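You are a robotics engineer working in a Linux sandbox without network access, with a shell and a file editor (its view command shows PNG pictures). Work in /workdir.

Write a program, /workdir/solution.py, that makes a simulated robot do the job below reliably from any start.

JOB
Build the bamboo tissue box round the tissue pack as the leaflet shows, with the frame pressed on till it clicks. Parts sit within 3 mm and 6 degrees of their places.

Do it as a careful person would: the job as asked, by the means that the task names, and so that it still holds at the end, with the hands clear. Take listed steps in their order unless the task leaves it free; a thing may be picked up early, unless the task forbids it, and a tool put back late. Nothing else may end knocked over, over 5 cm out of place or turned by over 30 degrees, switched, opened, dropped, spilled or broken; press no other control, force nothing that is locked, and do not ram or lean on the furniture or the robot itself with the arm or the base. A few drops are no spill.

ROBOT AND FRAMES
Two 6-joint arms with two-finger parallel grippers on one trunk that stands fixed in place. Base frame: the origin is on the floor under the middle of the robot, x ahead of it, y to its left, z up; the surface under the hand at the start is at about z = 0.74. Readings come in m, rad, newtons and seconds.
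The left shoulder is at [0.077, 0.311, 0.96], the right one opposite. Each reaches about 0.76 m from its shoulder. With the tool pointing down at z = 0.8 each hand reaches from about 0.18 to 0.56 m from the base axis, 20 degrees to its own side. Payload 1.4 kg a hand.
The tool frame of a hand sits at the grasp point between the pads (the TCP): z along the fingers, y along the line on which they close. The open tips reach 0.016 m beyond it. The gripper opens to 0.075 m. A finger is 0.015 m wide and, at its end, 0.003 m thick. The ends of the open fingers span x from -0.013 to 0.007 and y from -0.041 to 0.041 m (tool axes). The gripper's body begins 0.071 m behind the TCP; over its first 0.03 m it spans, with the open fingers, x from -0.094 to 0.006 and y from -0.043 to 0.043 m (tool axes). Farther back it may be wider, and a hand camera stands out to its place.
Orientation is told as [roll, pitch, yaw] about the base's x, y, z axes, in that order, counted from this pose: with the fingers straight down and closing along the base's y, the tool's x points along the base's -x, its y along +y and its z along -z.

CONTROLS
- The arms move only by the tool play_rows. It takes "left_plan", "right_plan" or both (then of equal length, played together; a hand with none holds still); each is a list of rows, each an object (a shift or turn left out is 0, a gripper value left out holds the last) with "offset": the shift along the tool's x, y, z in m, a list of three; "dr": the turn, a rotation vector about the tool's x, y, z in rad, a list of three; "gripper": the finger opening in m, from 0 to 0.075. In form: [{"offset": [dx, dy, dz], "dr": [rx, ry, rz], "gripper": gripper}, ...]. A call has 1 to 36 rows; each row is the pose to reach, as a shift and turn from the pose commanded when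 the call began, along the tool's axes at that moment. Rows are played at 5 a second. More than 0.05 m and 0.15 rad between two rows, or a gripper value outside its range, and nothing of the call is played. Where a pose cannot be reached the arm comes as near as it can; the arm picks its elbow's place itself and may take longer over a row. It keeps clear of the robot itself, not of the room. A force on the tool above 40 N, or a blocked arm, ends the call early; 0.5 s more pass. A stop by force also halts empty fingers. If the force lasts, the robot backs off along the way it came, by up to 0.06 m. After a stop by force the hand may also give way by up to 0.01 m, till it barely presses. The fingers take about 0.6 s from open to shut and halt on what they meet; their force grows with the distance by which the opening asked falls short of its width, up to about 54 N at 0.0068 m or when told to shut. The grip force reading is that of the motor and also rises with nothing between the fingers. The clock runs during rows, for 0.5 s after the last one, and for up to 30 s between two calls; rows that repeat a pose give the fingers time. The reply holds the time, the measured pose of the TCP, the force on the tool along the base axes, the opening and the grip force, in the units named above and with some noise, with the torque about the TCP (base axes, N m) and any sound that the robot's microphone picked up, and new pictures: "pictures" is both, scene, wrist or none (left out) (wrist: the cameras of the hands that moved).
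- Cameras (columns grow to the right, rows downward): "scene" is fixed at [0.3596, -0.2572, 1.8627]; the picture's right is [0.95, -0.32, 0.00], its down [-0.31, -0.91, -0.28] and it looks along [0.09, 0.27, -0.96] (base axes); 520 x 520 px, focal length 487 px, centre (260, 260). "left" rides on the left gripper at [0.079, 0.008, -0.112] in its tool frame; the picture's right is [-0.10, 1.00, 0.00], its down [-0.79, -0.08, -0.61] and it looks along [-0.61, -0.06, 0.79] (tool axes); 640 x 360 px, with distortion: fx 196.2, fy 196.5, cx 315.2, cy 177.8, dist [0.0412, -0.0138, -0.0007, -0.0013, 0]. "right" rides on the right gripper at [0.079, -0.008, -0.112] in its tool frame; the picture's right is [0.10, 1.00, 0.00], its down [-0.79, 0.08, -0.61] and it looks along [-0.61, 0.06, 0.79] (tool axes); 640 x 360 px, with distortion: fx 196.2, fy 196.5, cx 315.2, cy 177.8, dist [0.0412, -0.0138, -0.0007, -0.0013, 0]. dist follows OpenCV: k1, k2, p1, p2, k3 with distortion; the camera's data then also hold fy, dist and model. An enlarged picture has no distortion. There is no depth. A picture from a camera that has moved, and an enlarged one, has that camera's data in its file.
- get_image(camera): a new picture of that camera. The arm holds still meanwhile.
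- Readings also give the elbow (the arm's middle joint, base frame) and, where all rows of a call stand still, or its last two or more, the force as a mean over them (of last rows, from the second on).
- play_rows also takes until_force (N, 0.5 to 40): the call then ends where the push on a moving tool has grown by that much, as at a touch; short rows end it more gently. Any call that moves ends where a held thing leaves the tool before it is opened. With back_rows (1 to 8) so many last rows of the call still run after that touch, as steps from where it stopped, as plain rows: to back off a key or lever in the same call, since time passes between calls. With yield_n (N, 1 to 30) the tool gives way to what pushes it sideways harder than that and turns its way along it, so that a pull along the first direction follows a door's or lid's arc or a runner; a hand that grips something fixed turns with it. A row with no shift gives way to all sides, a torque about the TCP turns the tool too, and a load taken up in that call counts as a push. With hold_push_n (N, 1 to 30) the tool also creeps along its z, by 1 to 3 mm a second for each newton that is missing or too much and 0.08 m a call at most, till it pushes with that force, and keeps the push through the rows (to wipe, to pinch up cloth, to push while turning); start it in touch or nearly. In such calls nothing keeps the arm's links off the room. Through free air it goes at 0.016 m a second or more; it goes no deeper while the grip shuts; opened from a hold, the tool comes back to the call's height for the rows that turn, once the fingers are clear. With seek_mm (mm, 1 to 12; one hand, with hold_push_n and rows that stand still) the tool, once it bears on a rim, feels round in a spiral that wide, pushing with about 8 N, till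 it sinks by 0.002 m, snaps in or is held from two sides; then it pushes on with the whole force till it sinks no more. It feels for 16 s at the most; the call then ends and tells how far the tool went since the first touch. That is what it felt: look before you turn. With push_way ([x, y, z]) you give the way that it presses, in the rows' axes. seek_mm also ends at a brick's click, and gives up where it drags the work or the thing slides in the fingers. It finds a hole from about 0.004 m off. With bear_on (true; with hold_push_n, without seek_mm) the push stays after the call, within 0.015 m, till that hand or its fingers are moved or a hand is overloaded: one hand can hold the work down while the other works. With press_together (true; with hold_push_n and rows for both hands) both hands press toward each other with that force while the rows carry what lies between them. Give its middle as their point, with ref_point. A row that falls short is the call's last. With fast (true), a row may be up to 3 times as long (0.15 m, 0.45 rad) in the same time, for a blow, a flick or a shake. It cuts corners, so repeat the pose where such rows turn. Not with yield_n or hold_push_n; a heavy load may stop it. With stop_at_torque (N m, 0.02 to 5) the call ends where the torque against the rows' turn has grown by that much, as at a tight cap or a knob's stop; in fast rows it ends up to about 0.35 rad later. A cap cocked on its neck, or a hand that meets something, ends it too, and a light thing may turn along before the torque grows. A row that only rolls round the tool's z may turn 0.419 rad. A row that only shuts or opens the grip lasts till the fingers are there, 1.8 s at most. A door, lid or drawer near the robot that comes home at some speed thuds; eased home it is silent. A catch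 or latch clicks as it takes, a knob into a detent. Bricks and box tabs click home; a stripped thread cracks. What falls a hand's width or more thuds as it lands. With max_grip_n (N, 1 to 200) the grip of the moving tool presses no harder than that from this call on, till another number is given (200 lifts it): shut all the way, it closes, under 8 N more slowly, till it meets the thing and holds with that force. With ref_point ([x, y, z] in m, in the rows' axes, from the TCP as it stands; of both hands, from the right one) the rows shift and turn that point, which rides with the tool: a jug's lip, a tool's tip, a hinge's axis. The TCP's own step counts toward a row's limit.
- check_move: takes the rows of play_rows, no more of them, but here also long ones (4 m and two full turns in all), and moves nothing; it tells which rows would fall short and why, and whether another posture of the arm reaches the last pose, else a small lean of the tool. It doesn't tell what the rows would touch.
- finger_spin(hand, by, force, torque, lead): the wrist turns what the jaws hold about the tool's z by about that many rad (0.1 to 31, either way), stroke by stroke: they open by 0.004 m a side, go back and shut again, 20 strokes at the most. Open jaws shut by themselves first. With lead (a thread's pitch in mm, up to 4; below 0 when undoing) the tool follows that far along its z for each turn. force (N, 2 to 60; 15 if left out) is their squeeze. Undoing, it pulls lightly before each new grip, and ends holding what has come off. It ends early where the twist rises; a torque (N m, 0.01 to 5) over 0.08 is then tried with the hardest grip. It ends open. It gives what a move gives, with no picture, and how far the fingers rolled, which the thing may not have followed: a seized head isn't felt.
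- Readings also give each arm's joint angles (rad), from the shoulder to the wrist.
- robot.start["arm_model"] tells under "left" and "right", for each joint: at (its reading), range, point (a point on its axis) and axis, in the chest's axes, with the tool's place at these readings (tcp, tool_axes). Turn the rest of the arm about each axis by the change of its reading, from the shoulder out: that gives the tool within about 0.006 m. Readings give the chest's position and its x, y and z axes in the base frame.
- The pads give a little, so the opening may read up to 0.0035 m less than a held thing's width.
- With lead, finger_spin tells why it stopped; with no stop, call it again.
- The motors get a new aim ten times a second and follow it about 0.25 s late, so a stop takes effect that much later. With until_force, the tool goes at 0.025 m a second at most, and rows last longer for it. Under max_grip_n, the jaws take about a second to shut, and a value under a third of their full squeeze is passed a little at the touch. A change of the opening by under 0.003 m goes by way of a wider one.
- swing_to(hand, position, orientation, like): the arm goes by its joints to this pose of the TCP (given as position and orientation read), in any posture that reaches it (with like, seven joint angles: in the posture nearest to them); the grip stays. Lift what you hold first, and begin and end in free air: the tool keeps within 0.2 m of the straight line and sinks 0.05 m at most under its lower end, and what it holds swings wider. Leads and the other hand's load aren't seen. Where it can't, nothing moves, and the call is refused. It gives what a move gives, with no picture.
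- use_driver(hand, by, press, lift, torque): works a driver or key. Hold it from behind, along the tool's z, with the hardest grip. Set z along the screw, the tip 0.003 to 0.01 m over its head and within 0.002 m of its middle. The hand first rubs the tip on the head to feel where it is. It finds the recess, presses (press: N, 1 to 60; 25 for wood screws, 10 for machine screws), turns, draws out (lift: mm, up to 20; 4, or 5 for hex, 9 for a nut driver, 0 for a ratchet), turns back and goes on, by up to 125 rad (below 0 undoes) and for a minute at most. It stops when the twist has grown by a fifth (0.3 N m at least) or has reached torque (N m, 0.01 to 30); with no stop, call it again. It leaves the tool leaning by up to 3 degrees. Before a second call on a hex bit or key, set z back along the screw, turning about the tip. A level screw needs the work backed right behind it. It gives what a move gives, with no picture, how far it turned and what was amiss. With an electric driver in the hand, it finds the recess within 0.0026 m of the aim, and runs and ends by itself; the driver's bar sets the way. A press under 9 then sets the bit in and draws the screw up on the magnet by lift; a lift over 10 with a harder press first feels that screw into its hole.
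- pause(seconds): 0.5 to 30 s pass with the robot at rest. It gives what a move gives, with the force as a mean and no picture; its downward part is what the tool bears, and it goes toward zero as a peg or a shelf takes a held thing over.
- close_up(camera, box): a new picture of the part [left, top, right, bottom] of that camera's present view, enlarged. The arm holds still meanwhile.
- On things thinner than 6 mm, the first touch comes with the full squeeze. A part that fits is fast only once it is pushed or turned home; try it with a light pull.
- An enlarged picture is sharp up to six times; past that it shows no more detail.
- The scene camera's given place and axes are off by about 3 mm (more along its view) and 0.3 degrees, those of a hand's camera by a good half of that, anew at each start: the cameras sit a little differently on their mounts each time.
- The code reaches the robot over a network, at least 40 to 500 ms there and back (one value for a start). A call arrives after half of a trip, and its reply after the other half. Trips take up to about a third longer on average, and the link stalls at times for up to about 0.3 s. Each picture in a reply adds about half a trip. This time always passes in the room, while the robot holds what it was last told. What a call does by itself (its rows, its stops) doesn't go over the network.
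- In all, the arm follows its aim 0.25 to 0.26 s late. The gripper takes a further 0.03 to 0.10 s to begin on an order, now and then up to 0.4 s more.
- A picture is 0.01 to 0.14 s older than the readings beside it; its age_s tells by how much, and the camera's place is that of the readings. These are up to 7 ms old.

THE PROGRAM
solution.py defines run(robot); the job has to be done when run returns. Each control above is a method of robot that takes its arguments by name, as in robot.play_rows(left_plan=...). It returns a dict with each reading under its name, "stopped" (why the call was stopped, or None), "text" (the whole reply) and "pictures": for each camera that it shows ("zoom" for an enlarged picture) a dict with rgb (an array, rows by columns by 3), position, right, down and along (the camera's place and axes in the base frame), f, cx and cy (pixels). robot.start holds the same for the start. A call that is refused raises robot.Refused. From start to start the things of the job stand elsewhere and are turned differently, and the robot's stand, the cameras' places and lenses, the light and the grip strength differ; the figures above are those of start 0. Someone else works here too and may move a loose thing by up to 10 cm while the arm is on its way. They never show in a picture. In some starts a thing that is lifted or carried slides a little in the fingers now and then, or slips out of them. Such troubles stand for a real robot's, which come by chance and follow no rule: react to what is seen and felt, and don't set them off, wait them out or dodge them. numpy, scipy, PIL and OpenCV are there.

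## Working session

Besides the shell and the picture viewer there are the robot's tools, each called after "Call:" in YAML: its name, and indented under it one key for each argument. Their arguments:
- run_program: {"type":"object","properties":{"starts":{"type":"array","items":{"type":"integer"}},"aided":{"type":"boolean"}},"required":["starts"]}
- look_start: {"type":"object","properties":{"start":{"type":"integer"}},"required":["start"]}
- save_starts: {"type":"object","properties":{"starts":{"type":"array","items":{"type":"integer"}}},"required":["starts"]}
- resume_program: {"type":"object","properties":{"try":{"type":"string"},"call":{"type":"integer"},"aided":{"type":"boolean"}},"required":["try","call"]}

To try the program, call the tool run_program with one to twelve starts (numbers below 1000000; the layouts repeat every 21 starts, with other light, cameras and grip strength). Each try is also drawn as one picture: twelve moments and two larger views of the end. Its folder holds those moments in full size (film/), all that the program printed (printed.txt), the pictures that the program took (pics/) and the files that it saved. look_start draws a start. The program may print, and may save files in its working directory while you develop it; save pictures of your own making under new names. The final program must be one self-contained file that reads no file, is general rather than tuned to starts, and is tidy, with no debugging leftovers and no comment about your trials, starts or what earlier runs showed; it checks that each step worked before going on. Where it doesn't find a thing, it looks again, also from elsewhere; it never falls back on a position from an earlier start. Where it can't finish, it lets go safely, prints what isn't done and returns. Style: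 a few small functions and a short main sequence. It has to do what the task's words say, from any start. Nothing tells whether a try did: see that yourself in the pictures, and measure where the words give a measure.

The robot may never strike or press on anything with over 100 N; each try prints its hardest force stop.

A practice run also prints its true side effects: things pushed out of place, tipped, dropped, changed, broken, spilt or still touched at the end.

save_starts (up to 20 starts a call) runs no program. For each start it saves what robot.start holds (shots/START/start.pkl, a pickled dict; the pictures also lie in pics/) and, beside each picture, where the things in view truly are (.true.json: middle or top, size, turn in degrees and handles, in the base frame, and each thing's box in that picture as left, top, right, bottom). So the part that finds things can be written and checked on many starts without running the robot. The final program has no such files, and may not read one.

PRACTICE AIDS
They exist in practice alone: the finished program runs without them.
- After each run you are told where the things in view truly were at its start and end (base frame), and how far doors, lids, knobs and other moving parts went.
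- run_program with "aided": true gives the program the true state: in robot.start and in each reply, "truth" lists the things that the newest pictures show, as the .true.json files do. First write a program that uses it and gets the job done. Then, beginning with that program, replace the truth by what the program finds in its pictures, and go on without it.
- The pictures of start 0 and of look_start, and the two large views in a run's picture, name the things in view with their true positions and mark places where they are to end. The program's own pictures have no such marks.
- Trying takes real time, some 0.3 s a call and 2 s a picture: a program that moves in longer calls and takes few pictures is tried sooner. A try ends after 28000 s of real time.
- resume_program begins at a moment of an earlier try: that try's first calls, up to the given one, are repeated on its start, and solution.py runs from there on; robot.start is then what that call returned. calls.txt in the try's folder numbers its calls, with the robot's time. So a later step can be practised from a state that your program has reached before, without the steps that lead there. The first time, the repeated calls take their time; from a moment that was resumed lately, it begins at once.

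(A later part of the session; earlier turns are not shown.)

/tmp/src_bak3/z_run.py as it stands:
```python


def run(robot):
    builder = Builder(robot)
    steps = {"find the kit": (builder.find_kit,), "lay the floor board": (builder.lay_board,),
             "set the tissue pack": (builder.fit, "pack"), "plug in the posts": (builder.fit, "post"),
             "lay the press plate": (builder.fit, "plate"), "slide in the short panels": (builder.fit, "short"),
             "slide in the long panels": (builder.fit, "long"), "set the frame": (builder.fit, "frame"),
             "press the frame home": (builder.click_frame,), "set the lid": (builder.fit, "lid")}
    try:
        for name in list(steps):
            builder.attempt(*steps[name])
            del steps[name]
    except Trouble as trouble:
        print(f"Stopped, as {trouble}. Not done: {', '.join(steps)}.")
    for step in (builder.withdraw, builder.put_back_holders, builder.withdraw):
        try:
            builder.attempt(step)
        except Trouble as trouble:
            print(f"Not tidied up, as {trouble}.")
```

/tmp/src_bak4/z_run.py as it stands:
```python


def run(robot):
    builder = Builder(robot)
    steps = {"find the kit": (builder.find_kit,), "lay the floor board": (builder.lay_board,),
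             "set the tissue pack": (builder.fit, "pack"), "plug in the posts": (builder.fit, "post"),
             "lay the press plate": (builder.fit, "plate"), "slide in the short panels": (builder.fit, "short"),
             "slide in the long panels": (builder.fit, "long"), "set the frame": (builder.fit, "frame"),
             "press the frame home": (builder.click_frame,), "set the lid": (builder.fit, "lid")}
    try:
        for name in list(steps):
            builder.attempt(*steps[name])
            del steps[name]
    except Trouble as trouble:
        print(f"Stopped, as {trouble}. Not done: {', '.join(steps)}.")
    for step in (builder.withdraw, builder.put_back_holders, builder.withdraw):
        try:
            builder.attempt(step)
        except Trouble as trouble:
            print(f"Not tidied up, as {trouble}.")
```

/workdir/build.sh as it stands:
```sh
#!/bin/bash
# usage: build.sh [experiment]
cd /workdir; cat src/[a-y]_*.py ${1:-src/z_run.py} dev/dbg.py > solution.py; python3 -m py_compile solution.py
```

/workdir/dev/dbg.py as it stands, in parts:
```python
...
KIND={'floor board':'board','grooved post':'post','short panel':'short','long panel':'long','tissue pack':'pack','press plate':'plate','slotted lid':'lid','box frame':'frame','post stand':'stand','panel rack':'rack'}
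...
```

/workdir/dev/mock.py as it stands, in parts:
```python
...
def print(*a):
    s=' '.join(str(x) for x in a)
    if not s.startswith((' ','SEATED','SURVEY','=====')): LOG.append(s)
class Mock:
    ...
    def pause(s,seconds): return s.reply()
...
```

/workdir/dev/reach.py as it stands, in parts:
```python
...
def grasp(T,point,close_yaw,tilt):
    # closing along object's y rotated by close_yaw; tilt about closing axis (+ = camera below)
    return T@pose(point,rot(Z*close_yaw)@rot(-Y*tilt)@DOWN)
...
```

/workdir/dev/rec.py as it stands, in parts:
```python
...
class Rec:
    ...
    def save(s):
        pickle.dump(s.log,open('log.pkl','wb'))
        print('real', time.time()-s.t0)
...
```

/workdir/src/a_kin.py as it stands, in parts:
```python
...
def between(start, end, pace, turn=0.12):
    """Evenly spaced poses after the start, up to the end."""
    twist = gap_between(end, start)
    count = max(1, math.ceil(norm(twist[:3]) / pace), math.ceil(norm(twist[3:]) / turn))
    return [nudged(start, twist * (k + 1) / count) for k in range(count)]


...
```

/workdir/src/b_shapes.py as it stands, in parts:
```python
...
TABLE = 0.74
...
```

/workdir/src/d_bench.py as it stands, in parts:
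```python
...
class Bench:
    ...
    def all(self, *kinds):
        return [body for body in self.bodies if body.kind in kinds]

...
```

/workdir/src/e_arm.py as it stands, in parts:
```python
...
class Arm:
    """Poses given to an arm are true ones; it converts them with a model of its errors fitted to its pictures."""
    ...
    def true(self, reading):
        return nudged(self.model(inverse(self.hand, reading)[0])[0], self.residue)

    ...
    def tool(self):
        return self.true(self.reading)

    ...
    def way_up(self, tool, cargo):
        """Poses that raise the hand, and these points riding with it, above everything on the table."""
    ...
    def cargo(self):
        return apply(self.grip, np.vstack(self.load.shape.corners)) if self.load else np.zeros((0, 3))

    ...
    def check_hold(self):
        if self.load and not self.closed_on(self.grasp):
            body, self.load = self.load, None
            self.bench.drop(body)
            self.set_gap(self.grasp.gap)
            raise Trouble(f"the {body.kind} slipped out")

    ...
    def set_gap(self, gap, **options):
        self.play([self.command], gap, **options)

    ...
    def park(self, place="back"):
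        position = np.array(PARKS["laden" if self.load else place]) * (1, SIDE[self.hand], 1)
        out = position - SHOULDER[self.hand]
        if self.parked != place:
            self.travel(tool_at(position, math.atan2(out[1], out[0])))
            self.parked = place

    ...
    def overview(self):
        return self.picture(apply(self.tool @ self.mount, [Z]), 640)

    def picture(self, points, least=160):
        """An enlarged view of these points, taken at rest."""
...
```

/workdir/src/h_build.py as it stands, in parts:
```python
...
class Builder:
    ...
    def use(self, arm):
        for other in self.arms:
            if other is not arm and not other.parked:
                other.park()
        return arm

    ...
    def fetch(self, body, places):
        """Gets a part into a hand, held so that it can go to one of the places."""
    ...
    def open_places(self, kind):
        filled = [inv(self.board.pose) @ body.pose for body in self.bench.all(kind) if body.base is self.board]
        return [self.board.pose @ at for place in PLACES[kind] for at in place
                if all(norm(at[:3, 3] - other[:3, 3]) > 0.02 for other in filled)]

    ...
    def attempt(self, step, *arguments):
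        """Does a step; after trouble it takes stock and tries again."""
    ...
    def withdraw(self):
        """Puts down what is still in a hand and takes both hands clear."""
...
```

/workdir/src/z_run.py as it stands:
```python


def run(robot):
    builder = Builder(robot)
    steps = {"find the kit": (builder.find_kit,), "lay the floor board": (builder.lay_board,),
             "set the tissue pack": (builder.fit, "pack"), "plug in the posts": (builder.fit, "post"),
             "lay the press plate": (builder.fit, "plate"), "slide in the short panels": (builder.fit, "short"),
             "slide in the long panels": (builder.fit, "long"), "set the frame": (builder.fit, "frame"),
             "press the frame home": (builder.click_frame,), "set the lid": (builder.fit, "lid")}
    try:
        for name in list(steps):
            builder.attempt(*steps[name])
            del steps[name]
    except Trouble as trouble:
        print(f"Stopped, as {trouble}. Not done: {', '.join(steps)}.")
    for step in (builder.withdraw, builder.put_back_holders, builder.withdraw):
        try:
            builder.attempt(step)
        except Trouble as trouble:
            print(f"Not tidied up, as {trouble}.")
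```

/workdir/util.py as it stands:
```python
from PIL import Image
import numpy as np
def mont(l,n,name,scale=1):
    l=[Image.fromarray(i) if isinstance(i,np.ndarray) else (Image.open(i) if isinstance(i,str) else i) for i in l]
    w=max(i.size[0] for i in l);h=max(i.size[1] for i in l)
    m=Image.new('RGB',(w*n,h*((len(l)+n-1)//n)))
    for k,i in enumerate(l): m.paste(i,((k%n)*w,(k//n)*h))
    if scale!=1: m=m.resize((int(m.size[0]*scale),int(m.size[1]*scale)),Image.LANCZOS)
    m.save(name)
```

```bash
cd /workdir && for d in 017_start21 017_start23 017_start36 018_start21 018_start23 019_start21 019_start55; do echo "## $d"; grep -B4 -A8 "slipped out" runs/$d/out.txt | grep -v "^still\|wide" | cut -c1-420; done
```

```text
## 017_start21
    #94 t254.7 play_ l n2  [0.6528, 0.149, 0.7834] F [4.9, -0.6, -1.5] gap 0.0576 15.9 
  look021 l tool [ 0.1 -0.7  0.2  0.1 -0.1  0. ] | pack 0.64/30 [-0.1  0.1  0.2  0.1  0.1 -0. ] || inhand true [-1.2 -5.5 22.7] est [-4.5 -0.  26.8] tilt 0
    #97 t259.7 play_ l n36  [0.6312, 0.1585, 0.914] F [-4.4, -0.7, -0.4] gap 0.0399 0.0 ['stopped in row 7 (left hand): the held thing left the tool; the commanded pose is now the measured one']
TROUBLE the pack slipped out
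    #98 t268.1 play_ l n36  [0.0182, 0.5703, 0.9749] F [-0.2, 1.3, 0.3] gap 0.0002 41.9 
    #99 t268.9 swing l n0  [0.0218, 0.5731, 0.9749] F [-0.2, -3.4, -1.6] gap 0.0002 41.7 
## 017_start23
    #290 t605.3 play_ l n2  [0.5878, 0.3966, 0.7634] F [1.7, 0.6, -1.5] gap 0.0129 59.1 
  look068 l tool [0. 0. 0. 0. 0. 0.] | plate 0.92/100 [ 0.4 -0.7  0.6  0.1 -0.2 -0.6] || inhand true [-5.  23.5 12.6] est [-1.9 21.3 12.8] tilt 0
    #293 t613.0 play_ l n28  [0.425, 0.3773, 0.7748] F [-0.5, 1.2, 0.7] gap 0.0 45.5 
TROUBLE the plate slipped out
    #294 t613.9 play_ l n26  [0.425, 0.3774, 0.7751] F [0.2, 0.2, 0.5] gap 0.0 45.6 ['stopped in row 1 (left hand): the held thing left the tool; the commanded pose is now the measured one']
TROUBLE stopped in row 1 (left hand): the held thing left the tool; the commanded pose is now the measured one
    #295 t620.0 play_ l n26  [0.015, 0.5817, 0.9736] F [-0.1, 2.9, 1.6] gap 0.0 45.2 
    #296 t620.8 swing l n0  [0.0143, 0.5805, 0.9726] F [-0.6, 2.2, 0.8] gap 0.0 45.0 
## 017_start36
    #83 t225.2 play_ r n2  [0.4602, -0.0775, 0.7777] F [2.4, 1.3, -3.5] gap 0.0055 53.0 
  look018 r tool [-1.8  0.2  0.6 -0.2  0.1  0. ] | board 0.93/198 [-0.3 -0.   0.1 -0.1 -0.  -0. ] || inhand true [  7.6 -36.8  23. ] est [  2.1 -32.8  22.2] tilt 0
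    #86 t233.2 play_ r n21  [0.276, 0.0142, 0.7867] F [-0.1, 0.8, 1.4] gap 0.0 41.4 
TROUBLE the board slipped out
    #87 t234.3 play_ r n33  [0.2755, 0.0143, 0.7872] F [-0.3, -0.4, 1.1] gap 0.0 40.7 ['stopped in row 1 (right hand): the held thing left the tool; the commanded pose is now the measured one']
TROUBLE stopped in row 1 (right hand): the held thing left the tool; the commanded pose is now the measured one
    #88 t242.6 play_ r n33  [0.0144, -0.5742, 0.9727] F [-0.8, -0.9, 0.3] gap 0.0 41.0 
    #89 t243.6 swing r n0  [0.0135, -0.5753, 0.9736] F [0.6, 1.4, -1.3] gap 0.0 40.2 
--
  look025 l tool [0. 0. 0. 0. 0. 0.] | board 0.81/192 [-0.7 -0.3 -1.5 -0.7  1.1  0. ] || inhand true [  4.1 -35.6  37.9] est [  1.3 -32.8  22.8] tilt 0
    #128 t348.9 play_ l n5 {'until_force': 8} [0.2798, 0.0323, 0.774] F [-1.3, 1.7, 1.3] gap 0.005 53.1 ["stopped in row 2 (left hand): the force on the tool changed by as much as was asked; the commanded pose now lies on the row's line, as far along as the tool got"]
TROUBLE something lies under the board
    #129 t355.1 play_ l n27  [0.2914, 0.4566, 0.9204] F [0.6, 0.0, -0.1] gap 0.0002 41.2 ['heard: thud']
TROUBLE the board slipped out
    #130 t356.1 play_ l n14  [0.2914, 0.4568, 0.9203] F [0.4, 0.4, 0.6] gap 0.0002 40.9 ['stopped in row 1 (left hand): the held thing left the tool; the commanded pose is now the measured one']
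TROUBLE stopped in row 1 (left hand): the held thing left the tool; the commanded pose is now the measured one
Stopped, as stopped in row 1 (left hand): the held thing left the tool; the commanded pose is now the measured one. Not done: lay the floor board, set the tissue pack, plug in the posts, lay the press plate, slide in the short panels, slide in the long panels, set the frame, press the frame home, set the lid.
    #131 t360.0 play_ l n14  [0.0289, 0.5611, 0.959] F [-0.2, 4.1, 1.1] gap 0.0002 40.5 
    #132 t361.0 swing l n0  [0.0281, 0.5605, 0.9592] F [0.5, 0.5, -1.0] gap 0.0002 40.6 
real 648 cpu 87
## 018_start21
  look013 l tool [-0.4  2.  -0.4  0.1  0.2 -0.1] | board 0.82/208 [ 1.2 -0.6  0.1  0.1  0.2 -0. ] || inhand true [11.1 -3.3 20.3] est [ 4.7  0.  22.1] tilt 1
    #66 t180.2 play_ l n35  [0.5142, 0.042, 0.9145] F [-6.7, 2.3, -1.8] gap 0.0 37.0 ['stopped in row 9 (left hand): the held thing left the tool; the commanded pose is now the measured one']
    #67 t181.5 play_ l n1  [0.5139, 0.0419, 0.9133] F [2.2, -0.9, 0.1] gap 0.0749 0.0 
TROUBLE the board slipped out
    #68 t189.4 play_ l n36  [0.0184, 0.573, 0.9713] F [-0.5, 0.8, 0.7] gap 0.0749 0.0 
    #69 t190.3 swing l n0  [0.019, 0.5717, 0.9728] F [0.8, 1.2, 0.7] gap 0.0749 0.0 
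## 018_start23
  look013 r tool [-0.6  0.2  0.2 -0.1  0.2 -0. ] | board 0.96/202 [-0.2  0.1 -0.3  0.   0.  -0.1] || inhand true [ 2.6 -0.7 22.5] est [ 2.6  0.1 21.5] tilt 0
    #64 t168.4 play_ r n25  [0.4556, -0.0414, 0.918] F [-3.1, -2.4, -0.7] gap 0.0 45.3 ['stopped in row 9 (right hand): the held thing left the tool; the commanded pose is now the measured one']
    #65 t169.6 play_ r n1  [0.4547, -0.041, 0.9176] F [-2.0, -1.7, -1.1] gap 0.0749 0.0 
TROUBLE the board slipped out
    #66 t176.7 play_ r n32  [-0.0016, -0.5744, 0.976] F [0.3, -2.1, 0.7] gap 0.0749 0.0 
    #67 t177.5 swing r n0  [0.0009, -0.5752, 0.9752] F [-0.9, 1.2, -1.2] gap 0.0749 0.0 
## 019_start21
  look026 l tool [-0.  -0.5 -0.5  0.1 -0.1 -0. ] | pack 0.89/83 [ 0.9  0.1  0.2  0.2 -0.3  0. ] || inhand true [ 5.7 -1.8 12.9] est [-0.9 -0.  13.2] tilt 0
    #125 t299.0 play_ l n33  [0.4265, 0.3762, 0.9201] F [5.7, 1.0, 0.6] gap 0.0386 0.0 ['heard: thud', 'stopped in row 10 (left hand): the held thing left the tool; the commanded pose is now the measured one']
    #126 t300.5 play_ l n1  [0.4264, 0.3766, 0.9206] F [-0.6, 0.1, -0.7] gap 0.0707 0.0 
TROUBLE the pack slipped out
    #127 t305.1 play_ l n20  [0.0203, 0.5717, 0.9725] F [-0.2, 4.4, -0.1] gap 0.0707 0.0 
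    #128 t306.0 swing l n0  [0.0214, 0.5714, 0.9726] F [-0.7, -0.5, -1.2] gap 0.0707 0.1 
TRUTH board[294  -2 751]y-1350t0 post[408 348 794]y-770t0 post[421 294 794]y130t0 post[434 241 794]y130t0 post[446 187 794]y1030t0 short[ 464 -153  783]y-1150t0 short[ 503 -170  783]y-1150t0 long[ 541 -188  783]y-1150t0 long[ 579 -205  783]y-1150t0 pack[420 474 765]y-1370t0 plate[554 342 745]y-40t0 lid[ 758 -108  747]y1420t0 frame[ 564 -369  746]y1740t0
## 019_start55
  look098 l tool [0. 0. 0. 0. 0. 0.] | lid 0.75/121 [ 0.3 -0.6  0.4  0.6  0.6 -0.4] || inhand true [  9.6 -35.6  17.5] est [  9.3 -45.8  15.2] tilt 1
    #437 t1015.8 play_ l n31  [0.6313, 0.4788, 0.8915] F [-4.0, 0.0, -0.9] gap 0.0 34.9 ['stopped in row 9 (left hand): the held thing left the tool; the commanded pose is now the measured one']
    #438 t1017.3 play_ l n1  [0.6305, 0.4787, 0.8894] F [2.6, 0.2, 0.1] gap 0.0497 0.0 
TROUBLE the lid slipped out
    #439 t1024.1 play_ l n29  [0.0064, 0.5832, 0.9778] F [0.0, 1.3, 0.1] gap 0.0497 0.0 
    #440 t1025.3 swing l n0  [0.0059, 0.5793, 0.9766] F [0.4, -2.0, -0.9] gap 0.0497 0.0 
TRUTH board[295   8 751]y450t0 post[284 -71 792]y-1360t0 post[375  19 793]y-450t1 post[306  88 793]y450t1 post[215  -2 792]y1340t0 short[249 -37 793]y1350t0 short[340  53 793]y1350t0 long[330 -26 793]y450t0 long[261  43 793]y450t0 pack[294   9 781]y450t0 plate[293  10 811]y-1360t0 lid[656 488 747]y-440t0 frame[295   8 837]y450t0
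search lid [0.88] [0.98]
```

```bash
cd /workdir && cat dev/e13.py | head -30; cat dev/t_plan.py | head -40; cat dev/lib.py | head -60; python3 - <<'E'
import json
d=json.load(open('/workdir/shots/0/pics/000_scene.true.json')) if __import__('os').path.exists('/workdir/shots/0/pics/000_scene.true.json') else None
print(d[:2] if isinstance(d,list) else d and str(d)[:1200])
E
```

```text
from scipy.optimize import brentq
def run(robot):
    b=Builder(robot); b.take_stock()
    truth=robot.start["truth"]
    for body in [x for x in b.bench.bodies if not x.base and x.kind!='rack']:
        t=[t for t in truth if KIND.get(t['name'])==body.kind]
        if t:
            yaw=yaw_of(body.pose); yt=math.radians(t[0]['yaw']); d=wrap(yt-yaw,math.pi/2)
            print(body.kind,body.pose[:2,3]*1000,np.array(t[0]['centre'])*1000,round(math.degrees(d),1))
            b.bench.shift(body,flat(*t[0]['centre'][:2],TABLE,yaw))
    fixed={x:x.pose.copy() for x in b.bench.bodies}
    data={}
    for arm in b.arms:
        b.calibrate(arm)
        print('errors',arm.hand,arm.errors*1000)
        s=SIDE[arm.hand]
        for bend,pitch,roll,head in [(be,p,r,h) for be in (1.7,1.2,0.8,0.5,0.25) for p,r,h in ((0.15,0,.3),(0.45,0,.5),(0.7,1.4,.3),(0.7,-1.4,.5))]:
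            def qq(q2): return np.array([head,q2,bend+FORE_BEND,math.pi-pitch-q2-bend-FORE_BEND,math.pi/2,roll*s])
            try: q=qq(brentq(lambda q2: forward(arm.hand,qq(q2))[2,3]-0.895,0.0,1.7))
            except ValueError: continue
            if (q>Q_HIGH-.03).any() or (q<Q_LOW+.03).any(): continue
            R=forward(arm.hand,q)
            if R[0,3]>0.8: continue
            try: arm.settle(R)
            except robot.Refused as e: print('refused',e); continue
            arm.parked=None
            cam=arm.tool@arm.mount
            def off(x):
                v=apply(inv(cam),x.pose[:3,3]); return norm(v[:2]*(0.6,1))/max(v[2],.01)
exec(open('dev/lib.py').read())
class R: start=pickle.load(open('shots/0/start.pkl','rb'))
def setup(i):
    b=Bench(); T=truebodies(truth(i),180)
    for k in LOOSE:
        t=[x for x in T if x.kind==k]
        if not t and k=='rack':
            L=[x for x in T if x.kind in('short','long')]; c=np.mean([x.pose[:3,3] for x in L],0); t=[Body('rack',flat(c[0],c[1],TABLE,yaw_of(L[0].pose)))]
        g=as_packed(k,t[0].pose); b.bodies+=g
        for x in g[1:]:
            m=min((y for y in T if y.kind==x.kind),key=lambda y:np.linalg.norm(y.pose[:2,3]-x.pose[:2,3]))
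            assert np.linalg.norm(m.pose[:2,3]-x.pose[:2,3])<.003
            x.pose=pose(x.pose[:3,3],m.pose[:3,:3])
    return b,[Arm(R,b,h) for h in SIDE]
def desc(m): 
    if m is None: return 'NONE'
    return f'{m.arm.hand[0].upper()}{m.cost:.2f}'
if __name__=='__main__':
  for i in map(int,sys.argv[1:]):
    t=time.time(); b,arms=setup(i); P=Planner(b,arms); s=f'{i:2d} '
    for k in('board','pack','post','plate','short','long','frame','lid'):
        for x in sorted(b.all(k),key=lambda x:x.pose[0,3]):
            m=next(P.takes(k,x.pose,P.relief(x)),None); s+=f'{k}:{desc(m)} '
            if m is None and not x.base:
                for n in range(6):
                    p=P.pull(x)
                    if p is None: s+='(NOPULL) '; break
                    s+=f'(pull {p.arm.hand[0]} {math.acos(-p.tool[2,2]):.2f} {np.linalg.norm(p.stroke)*1000:.0f}) '; x.pose=shifted(x.pose,p.stroke*(1-.008/np.linalg.norm(p.stroke)))
                    if next(P.takes(k,x.pose,P.relief(x)),None): break
            b.bodies.remove(x)
    print(s,f'{time.time()-t:.0f}s',flush=True)
import sys,json,pickle,glob,time,os
sys.path[:0]=['/workdir']
from util import *
for _f in sorted(glob.glob('/workdir/src/[a-y]_*.py')): exec(compile(open(_f).read(),_f,'exec'))
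np.set_printoptions(precision=3,suppress=True,linewidth=170)
def loadpic(p):
    c=json.load(open(p.replace('.png','.json'))); c={k:(np.array(v) if isinstance(v,list) else v) for k,v in c.items()}
    c['rgb']=np.array(Image.open(p).convert('RGB'))
    if 'dist' in c:
        K=np.array([[c['f'],0,c['cx']-.5],[0,c['fy'],c['cy']-.5],[0,0,1]]);K2=K.copy();K2[1,1]=c['f']
        c['rgb']=cv2.undistort(c['rgb'],K,c['dist'],None,K2)
    return c
def draw(fit,s=2,prior=False):
    im=cv2.resize(fit.view.rgb,None,fx=s,fy=s,interpolation=cv2.INTER_CUBIC)
    if len(fit.rest)==0: return im
    if prior:
        for p in fit.pixels(fit.amount*0): cv2.circle(im,tuple(((p+.5)*s-.5).round().astype(int)),1,(255,255,0),-1)
    for p,f in zip(fit.pixels(fit.amount),fit.found):
        cv2.circle(im,tuple((((p+.5)*s-.5)*16).round().astype(int)),14,(0,0,255) if f>.5 else (255,0,0),-1,cv2.LINE_AA,4)
    return im
KIND={'floor board':'board','grooved post':'post','short panel':'short','long panel':'long','tissue pack':'pack','press plate':'plate','slotted lid':'lid','box frame':'frame','post stand':'stand','panel rack':'rack'}
def truebodies(th,postyaw=0):
    o=[]
    for t in th:
        if t['name'] not in KIND: continue
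        k=KIND[t['name']]; z=t['foot_top_z'][0]+(.01 if k=='post' else 0)
        o.append(Body(k,flat(*t['centre'][:2],z,math.radians(t['yaw']+(postyaw if k=='post' else 0)))))
    return o
def truth(i): return json.load(open(f'/workdir/shots/{i}/pics/000_scene.true.json'))['things']
{'time_s': 0.0, 'things': [{'name': 'floor board', 'centre': [0.537, 0.045, 0.751], 'size': [0.15, 0.12, 0.022], 'yaw': 155.0, 'tilt': 0, 'foot_top_z': [0.74, 0.762], 'box': [258, 225, 325, 281]}, {'name': 'grooved post', 'centre': [0.408, 0.348, 0.794], 'size': [0.02, 0.02, 0.093], 'yaw': -77.0, 'tilt': 0, 'foot_top_z': [0.748, 0.841], 'box': [193, 138, 208, 163]}, {'name': 'grooved post', 'centre': [0.421, 0.294, 0.794], 'size': [0.02, 0.02, 0.093], 'yaw': 13.0, 'tilt': 0, 'foot_top_z': [0.748, 0.841], 'box': [205, 156, 219, 180]}, {'name': 'grooved post', 'centre': [0.434, 0.241, 0.794], 'size': [0.02, 0.02, 0.093], 'yaw': 13.0, 'tilt': 0, 'foot_top_z': [0.748, 0.841], 'box': [217, 174, 230, 197]}, {'name': 'grooved post', 'centre': [0.446, 0.187, 0.794], 'size': [0.02, 0.02, 0.093], 'yaw': 103.0, 'tilt': 0, 'foot_top_z': [0.748, 0.841], 'box': [229, 192, 242, 215]}, {'name': 'short panel', 'centre': [0.464, -0.153, 0.783], 'size': [0.087, 0.004, 0.074], 'yaw': -115.0, 'tilt': 0, 'foot_top_z': [0.746, 0.82], 'box': [289, 317, 296, 360]}, {'name': 'short panel', 'centre': [0.503, -0.17, 0.783], 'size': [0.087, 0.004, 0.074], 'yaw': -115.0, 'tilt': 0, 'foot_top_z': [0.746, 0.82], 
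```

```bash
cd /workdir && python3 - <<'E'
import json
L={}
for i in range(20):
    try:
        t=json.load(open(f'/workdir/shots/{i}/pics/000_scene.true.json'))['things']
        L[i]=tuple(t[0]['centre'][:2])
    except Exception as e: print(i,e)
open('dev/layouts.py','w').write(f'''
BOARDS={L}
def layout(robot):
    c=[t for t in robot.start['truth'] if t['name']=='floor board'][0]['centre']
    return min(BOARDS,key=lambda i:norm(np.array(BOARDS[i])-c[:2]))
DROPS=[]
_travel=Arm.travel
def let_fall(self,top):
    _travel(self,top)
    load,self.load=self.load,None
    self.set_gap(min(0.075,self.grasp.width+0.004)); self.robot.pause(seconds=0.5); self.set_gap(0.0)
    return load
def travel(self,goal,gap=None):
    if self.load and DROPS and DROPS[0][0]==self.load.kind and (DROPS[0][1]=='start' or norm(goal[:2,3]-(0.3,0))<0.13):
        kind,where=DROPS.pop(0); cargo=self.cargo(); print('DROP',kind,where)
        a,b=self.way_up(self.true(self.command),cargo)[-1],self.way_up(goal,cargo)[-1]
        load=let_fall(self,a if where=='start' else b)
        if where=='start': 
            way=between(a,b,0.02); _travel(self,way[min(5,len(way)-1)])
        self.load=load; load.pose=self.tool@self.grip; self.check_hold()
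    _travel(self,goal,gap)
Arm.travel=travel
''')
print(L)
E
cat > dev/e14.py <<'E'
exec_run=run if 'run' in globals() else None
def show(b,robot,tag,centre):
    for a in b.arms: a.park()
    v=b.overhead.overview()
    near=b.overhead.picture(centre+np.array([(-.15,-.15,0),(.15,.15,0),(-.15,.15,0),(.15,-.15,0)]))
    Image.fromarray(near.rgb).save(f'drop_{tag}.png')
    pickle.dump(dict(rgb=near.rgb,f=near.f,centre=near.centre,camera=near.camera,truth=robot.truth,bodies=[(x.kind,x.pose,x.base.kind if x.base else None) for x in b.bench.bodies]),open(f'drop_{tag}.pkl','wb'))
def one(b,robot,kind,where,n):
    try:
        body=min((x for x in b.bench.all(kind) if x.base and x.base is not b.board),key=b.ease)
        move=b.fetch(body,lambda:b.open_places(kind)); arm=b.use(move.arm); cargo=arm.cargo()
        goal=arm.true(arm.command) if where=='start' else move.place@inv(arm.grip)
        let_fall(arm,arm.way_up(goal,cargo)[-1]); b.bench.bodies.remove(body)
        print('DROPPED',kind,where,goal[:3,3]*1000)
        show(b,robot,f'{n}_{kind}_{where}',np.r_[goal[:2,3],TABLE])
        t=min((t for t in robot.truth if KIND.get(t['name'])==kind),key=lambda t:norm(np.array(t['centre'][:2])-goal[:2,3]))
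        print('RESULT',kind,where,[ (t['centre'],t['yaw'],t['tilt']) for t in robot.truth if KIND.get(t['name'])==kind and (t['tilt']>1 or norm(np.array(t['centre'][:2])-goal[:2,3])<.025)])
    except (Trouble,ValueError) as e:
        print('TROUBLE',e)
        b.withdraw()
def run(robot):
    i=layout(robot); print('layout',i)
    plans={9:[('pack','end'),('plate','end'),('frame','end'),('lid','end')],10:[('pack','end'),('plate','end'),('frame','end'),('lid','end')],
           12:[('pack','start'),('plate','end'),('frame','end'),('lid','end')]}
    if i in plans:
        DROPS.extend(plans[i]); return whole(robot)
    b=Builder(robot)
    for step in ((b.find_kit,),(b.lay_board,),(b.fit,'pack')): b.attempt(*step)
    if i in (3,4,11,13,14):
        for n,(k,w) in enumerate([('post','end'),('post','end'),('post','start'),('post','start'),('short','start'),('short','start'),('long','start')]): one(b,robot,k,w,n)
    else:
        for step in ((b.fit,'post'),(b.fit,'plate')): b.attempt(*step)
        for n,(k,w) in enumerate([('short','end'),('short','end'),('long','end'),('long','start')]): one(b,robot,k,w,n)
E
sed 's/^def run(robot)/def whole(robot)/' src/z_run.py | cat - dev/layouts.py dev/e14.py > /tmp/exp.py; ./build.sh /tmp/exp.py
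```

```text
{0: (0.537, 0.045), 1: (0.604, -0.033), 2: (0.474, -0.057), 3: (0.401, 0.035), 4: (0.432, 0.122), 5: (0.478, 0.133), 6: (0.368, -0.034), 7: (0.396, 0.004), 8: (0.734, 0.1), 9: (0.519, 0.055), 10: (0.36, 0.062), 11: (0.372, 0.042), 12: (0.322, -0.024), 13: (0.468, -0.092), 14: (0.385, -0.03), 15: (0.478, -0.103), 16: (0.581, 0.128), 17: (0.619, -0.023), 18: (0.46, 0.102), 19: (0.613, 0.123)}
```

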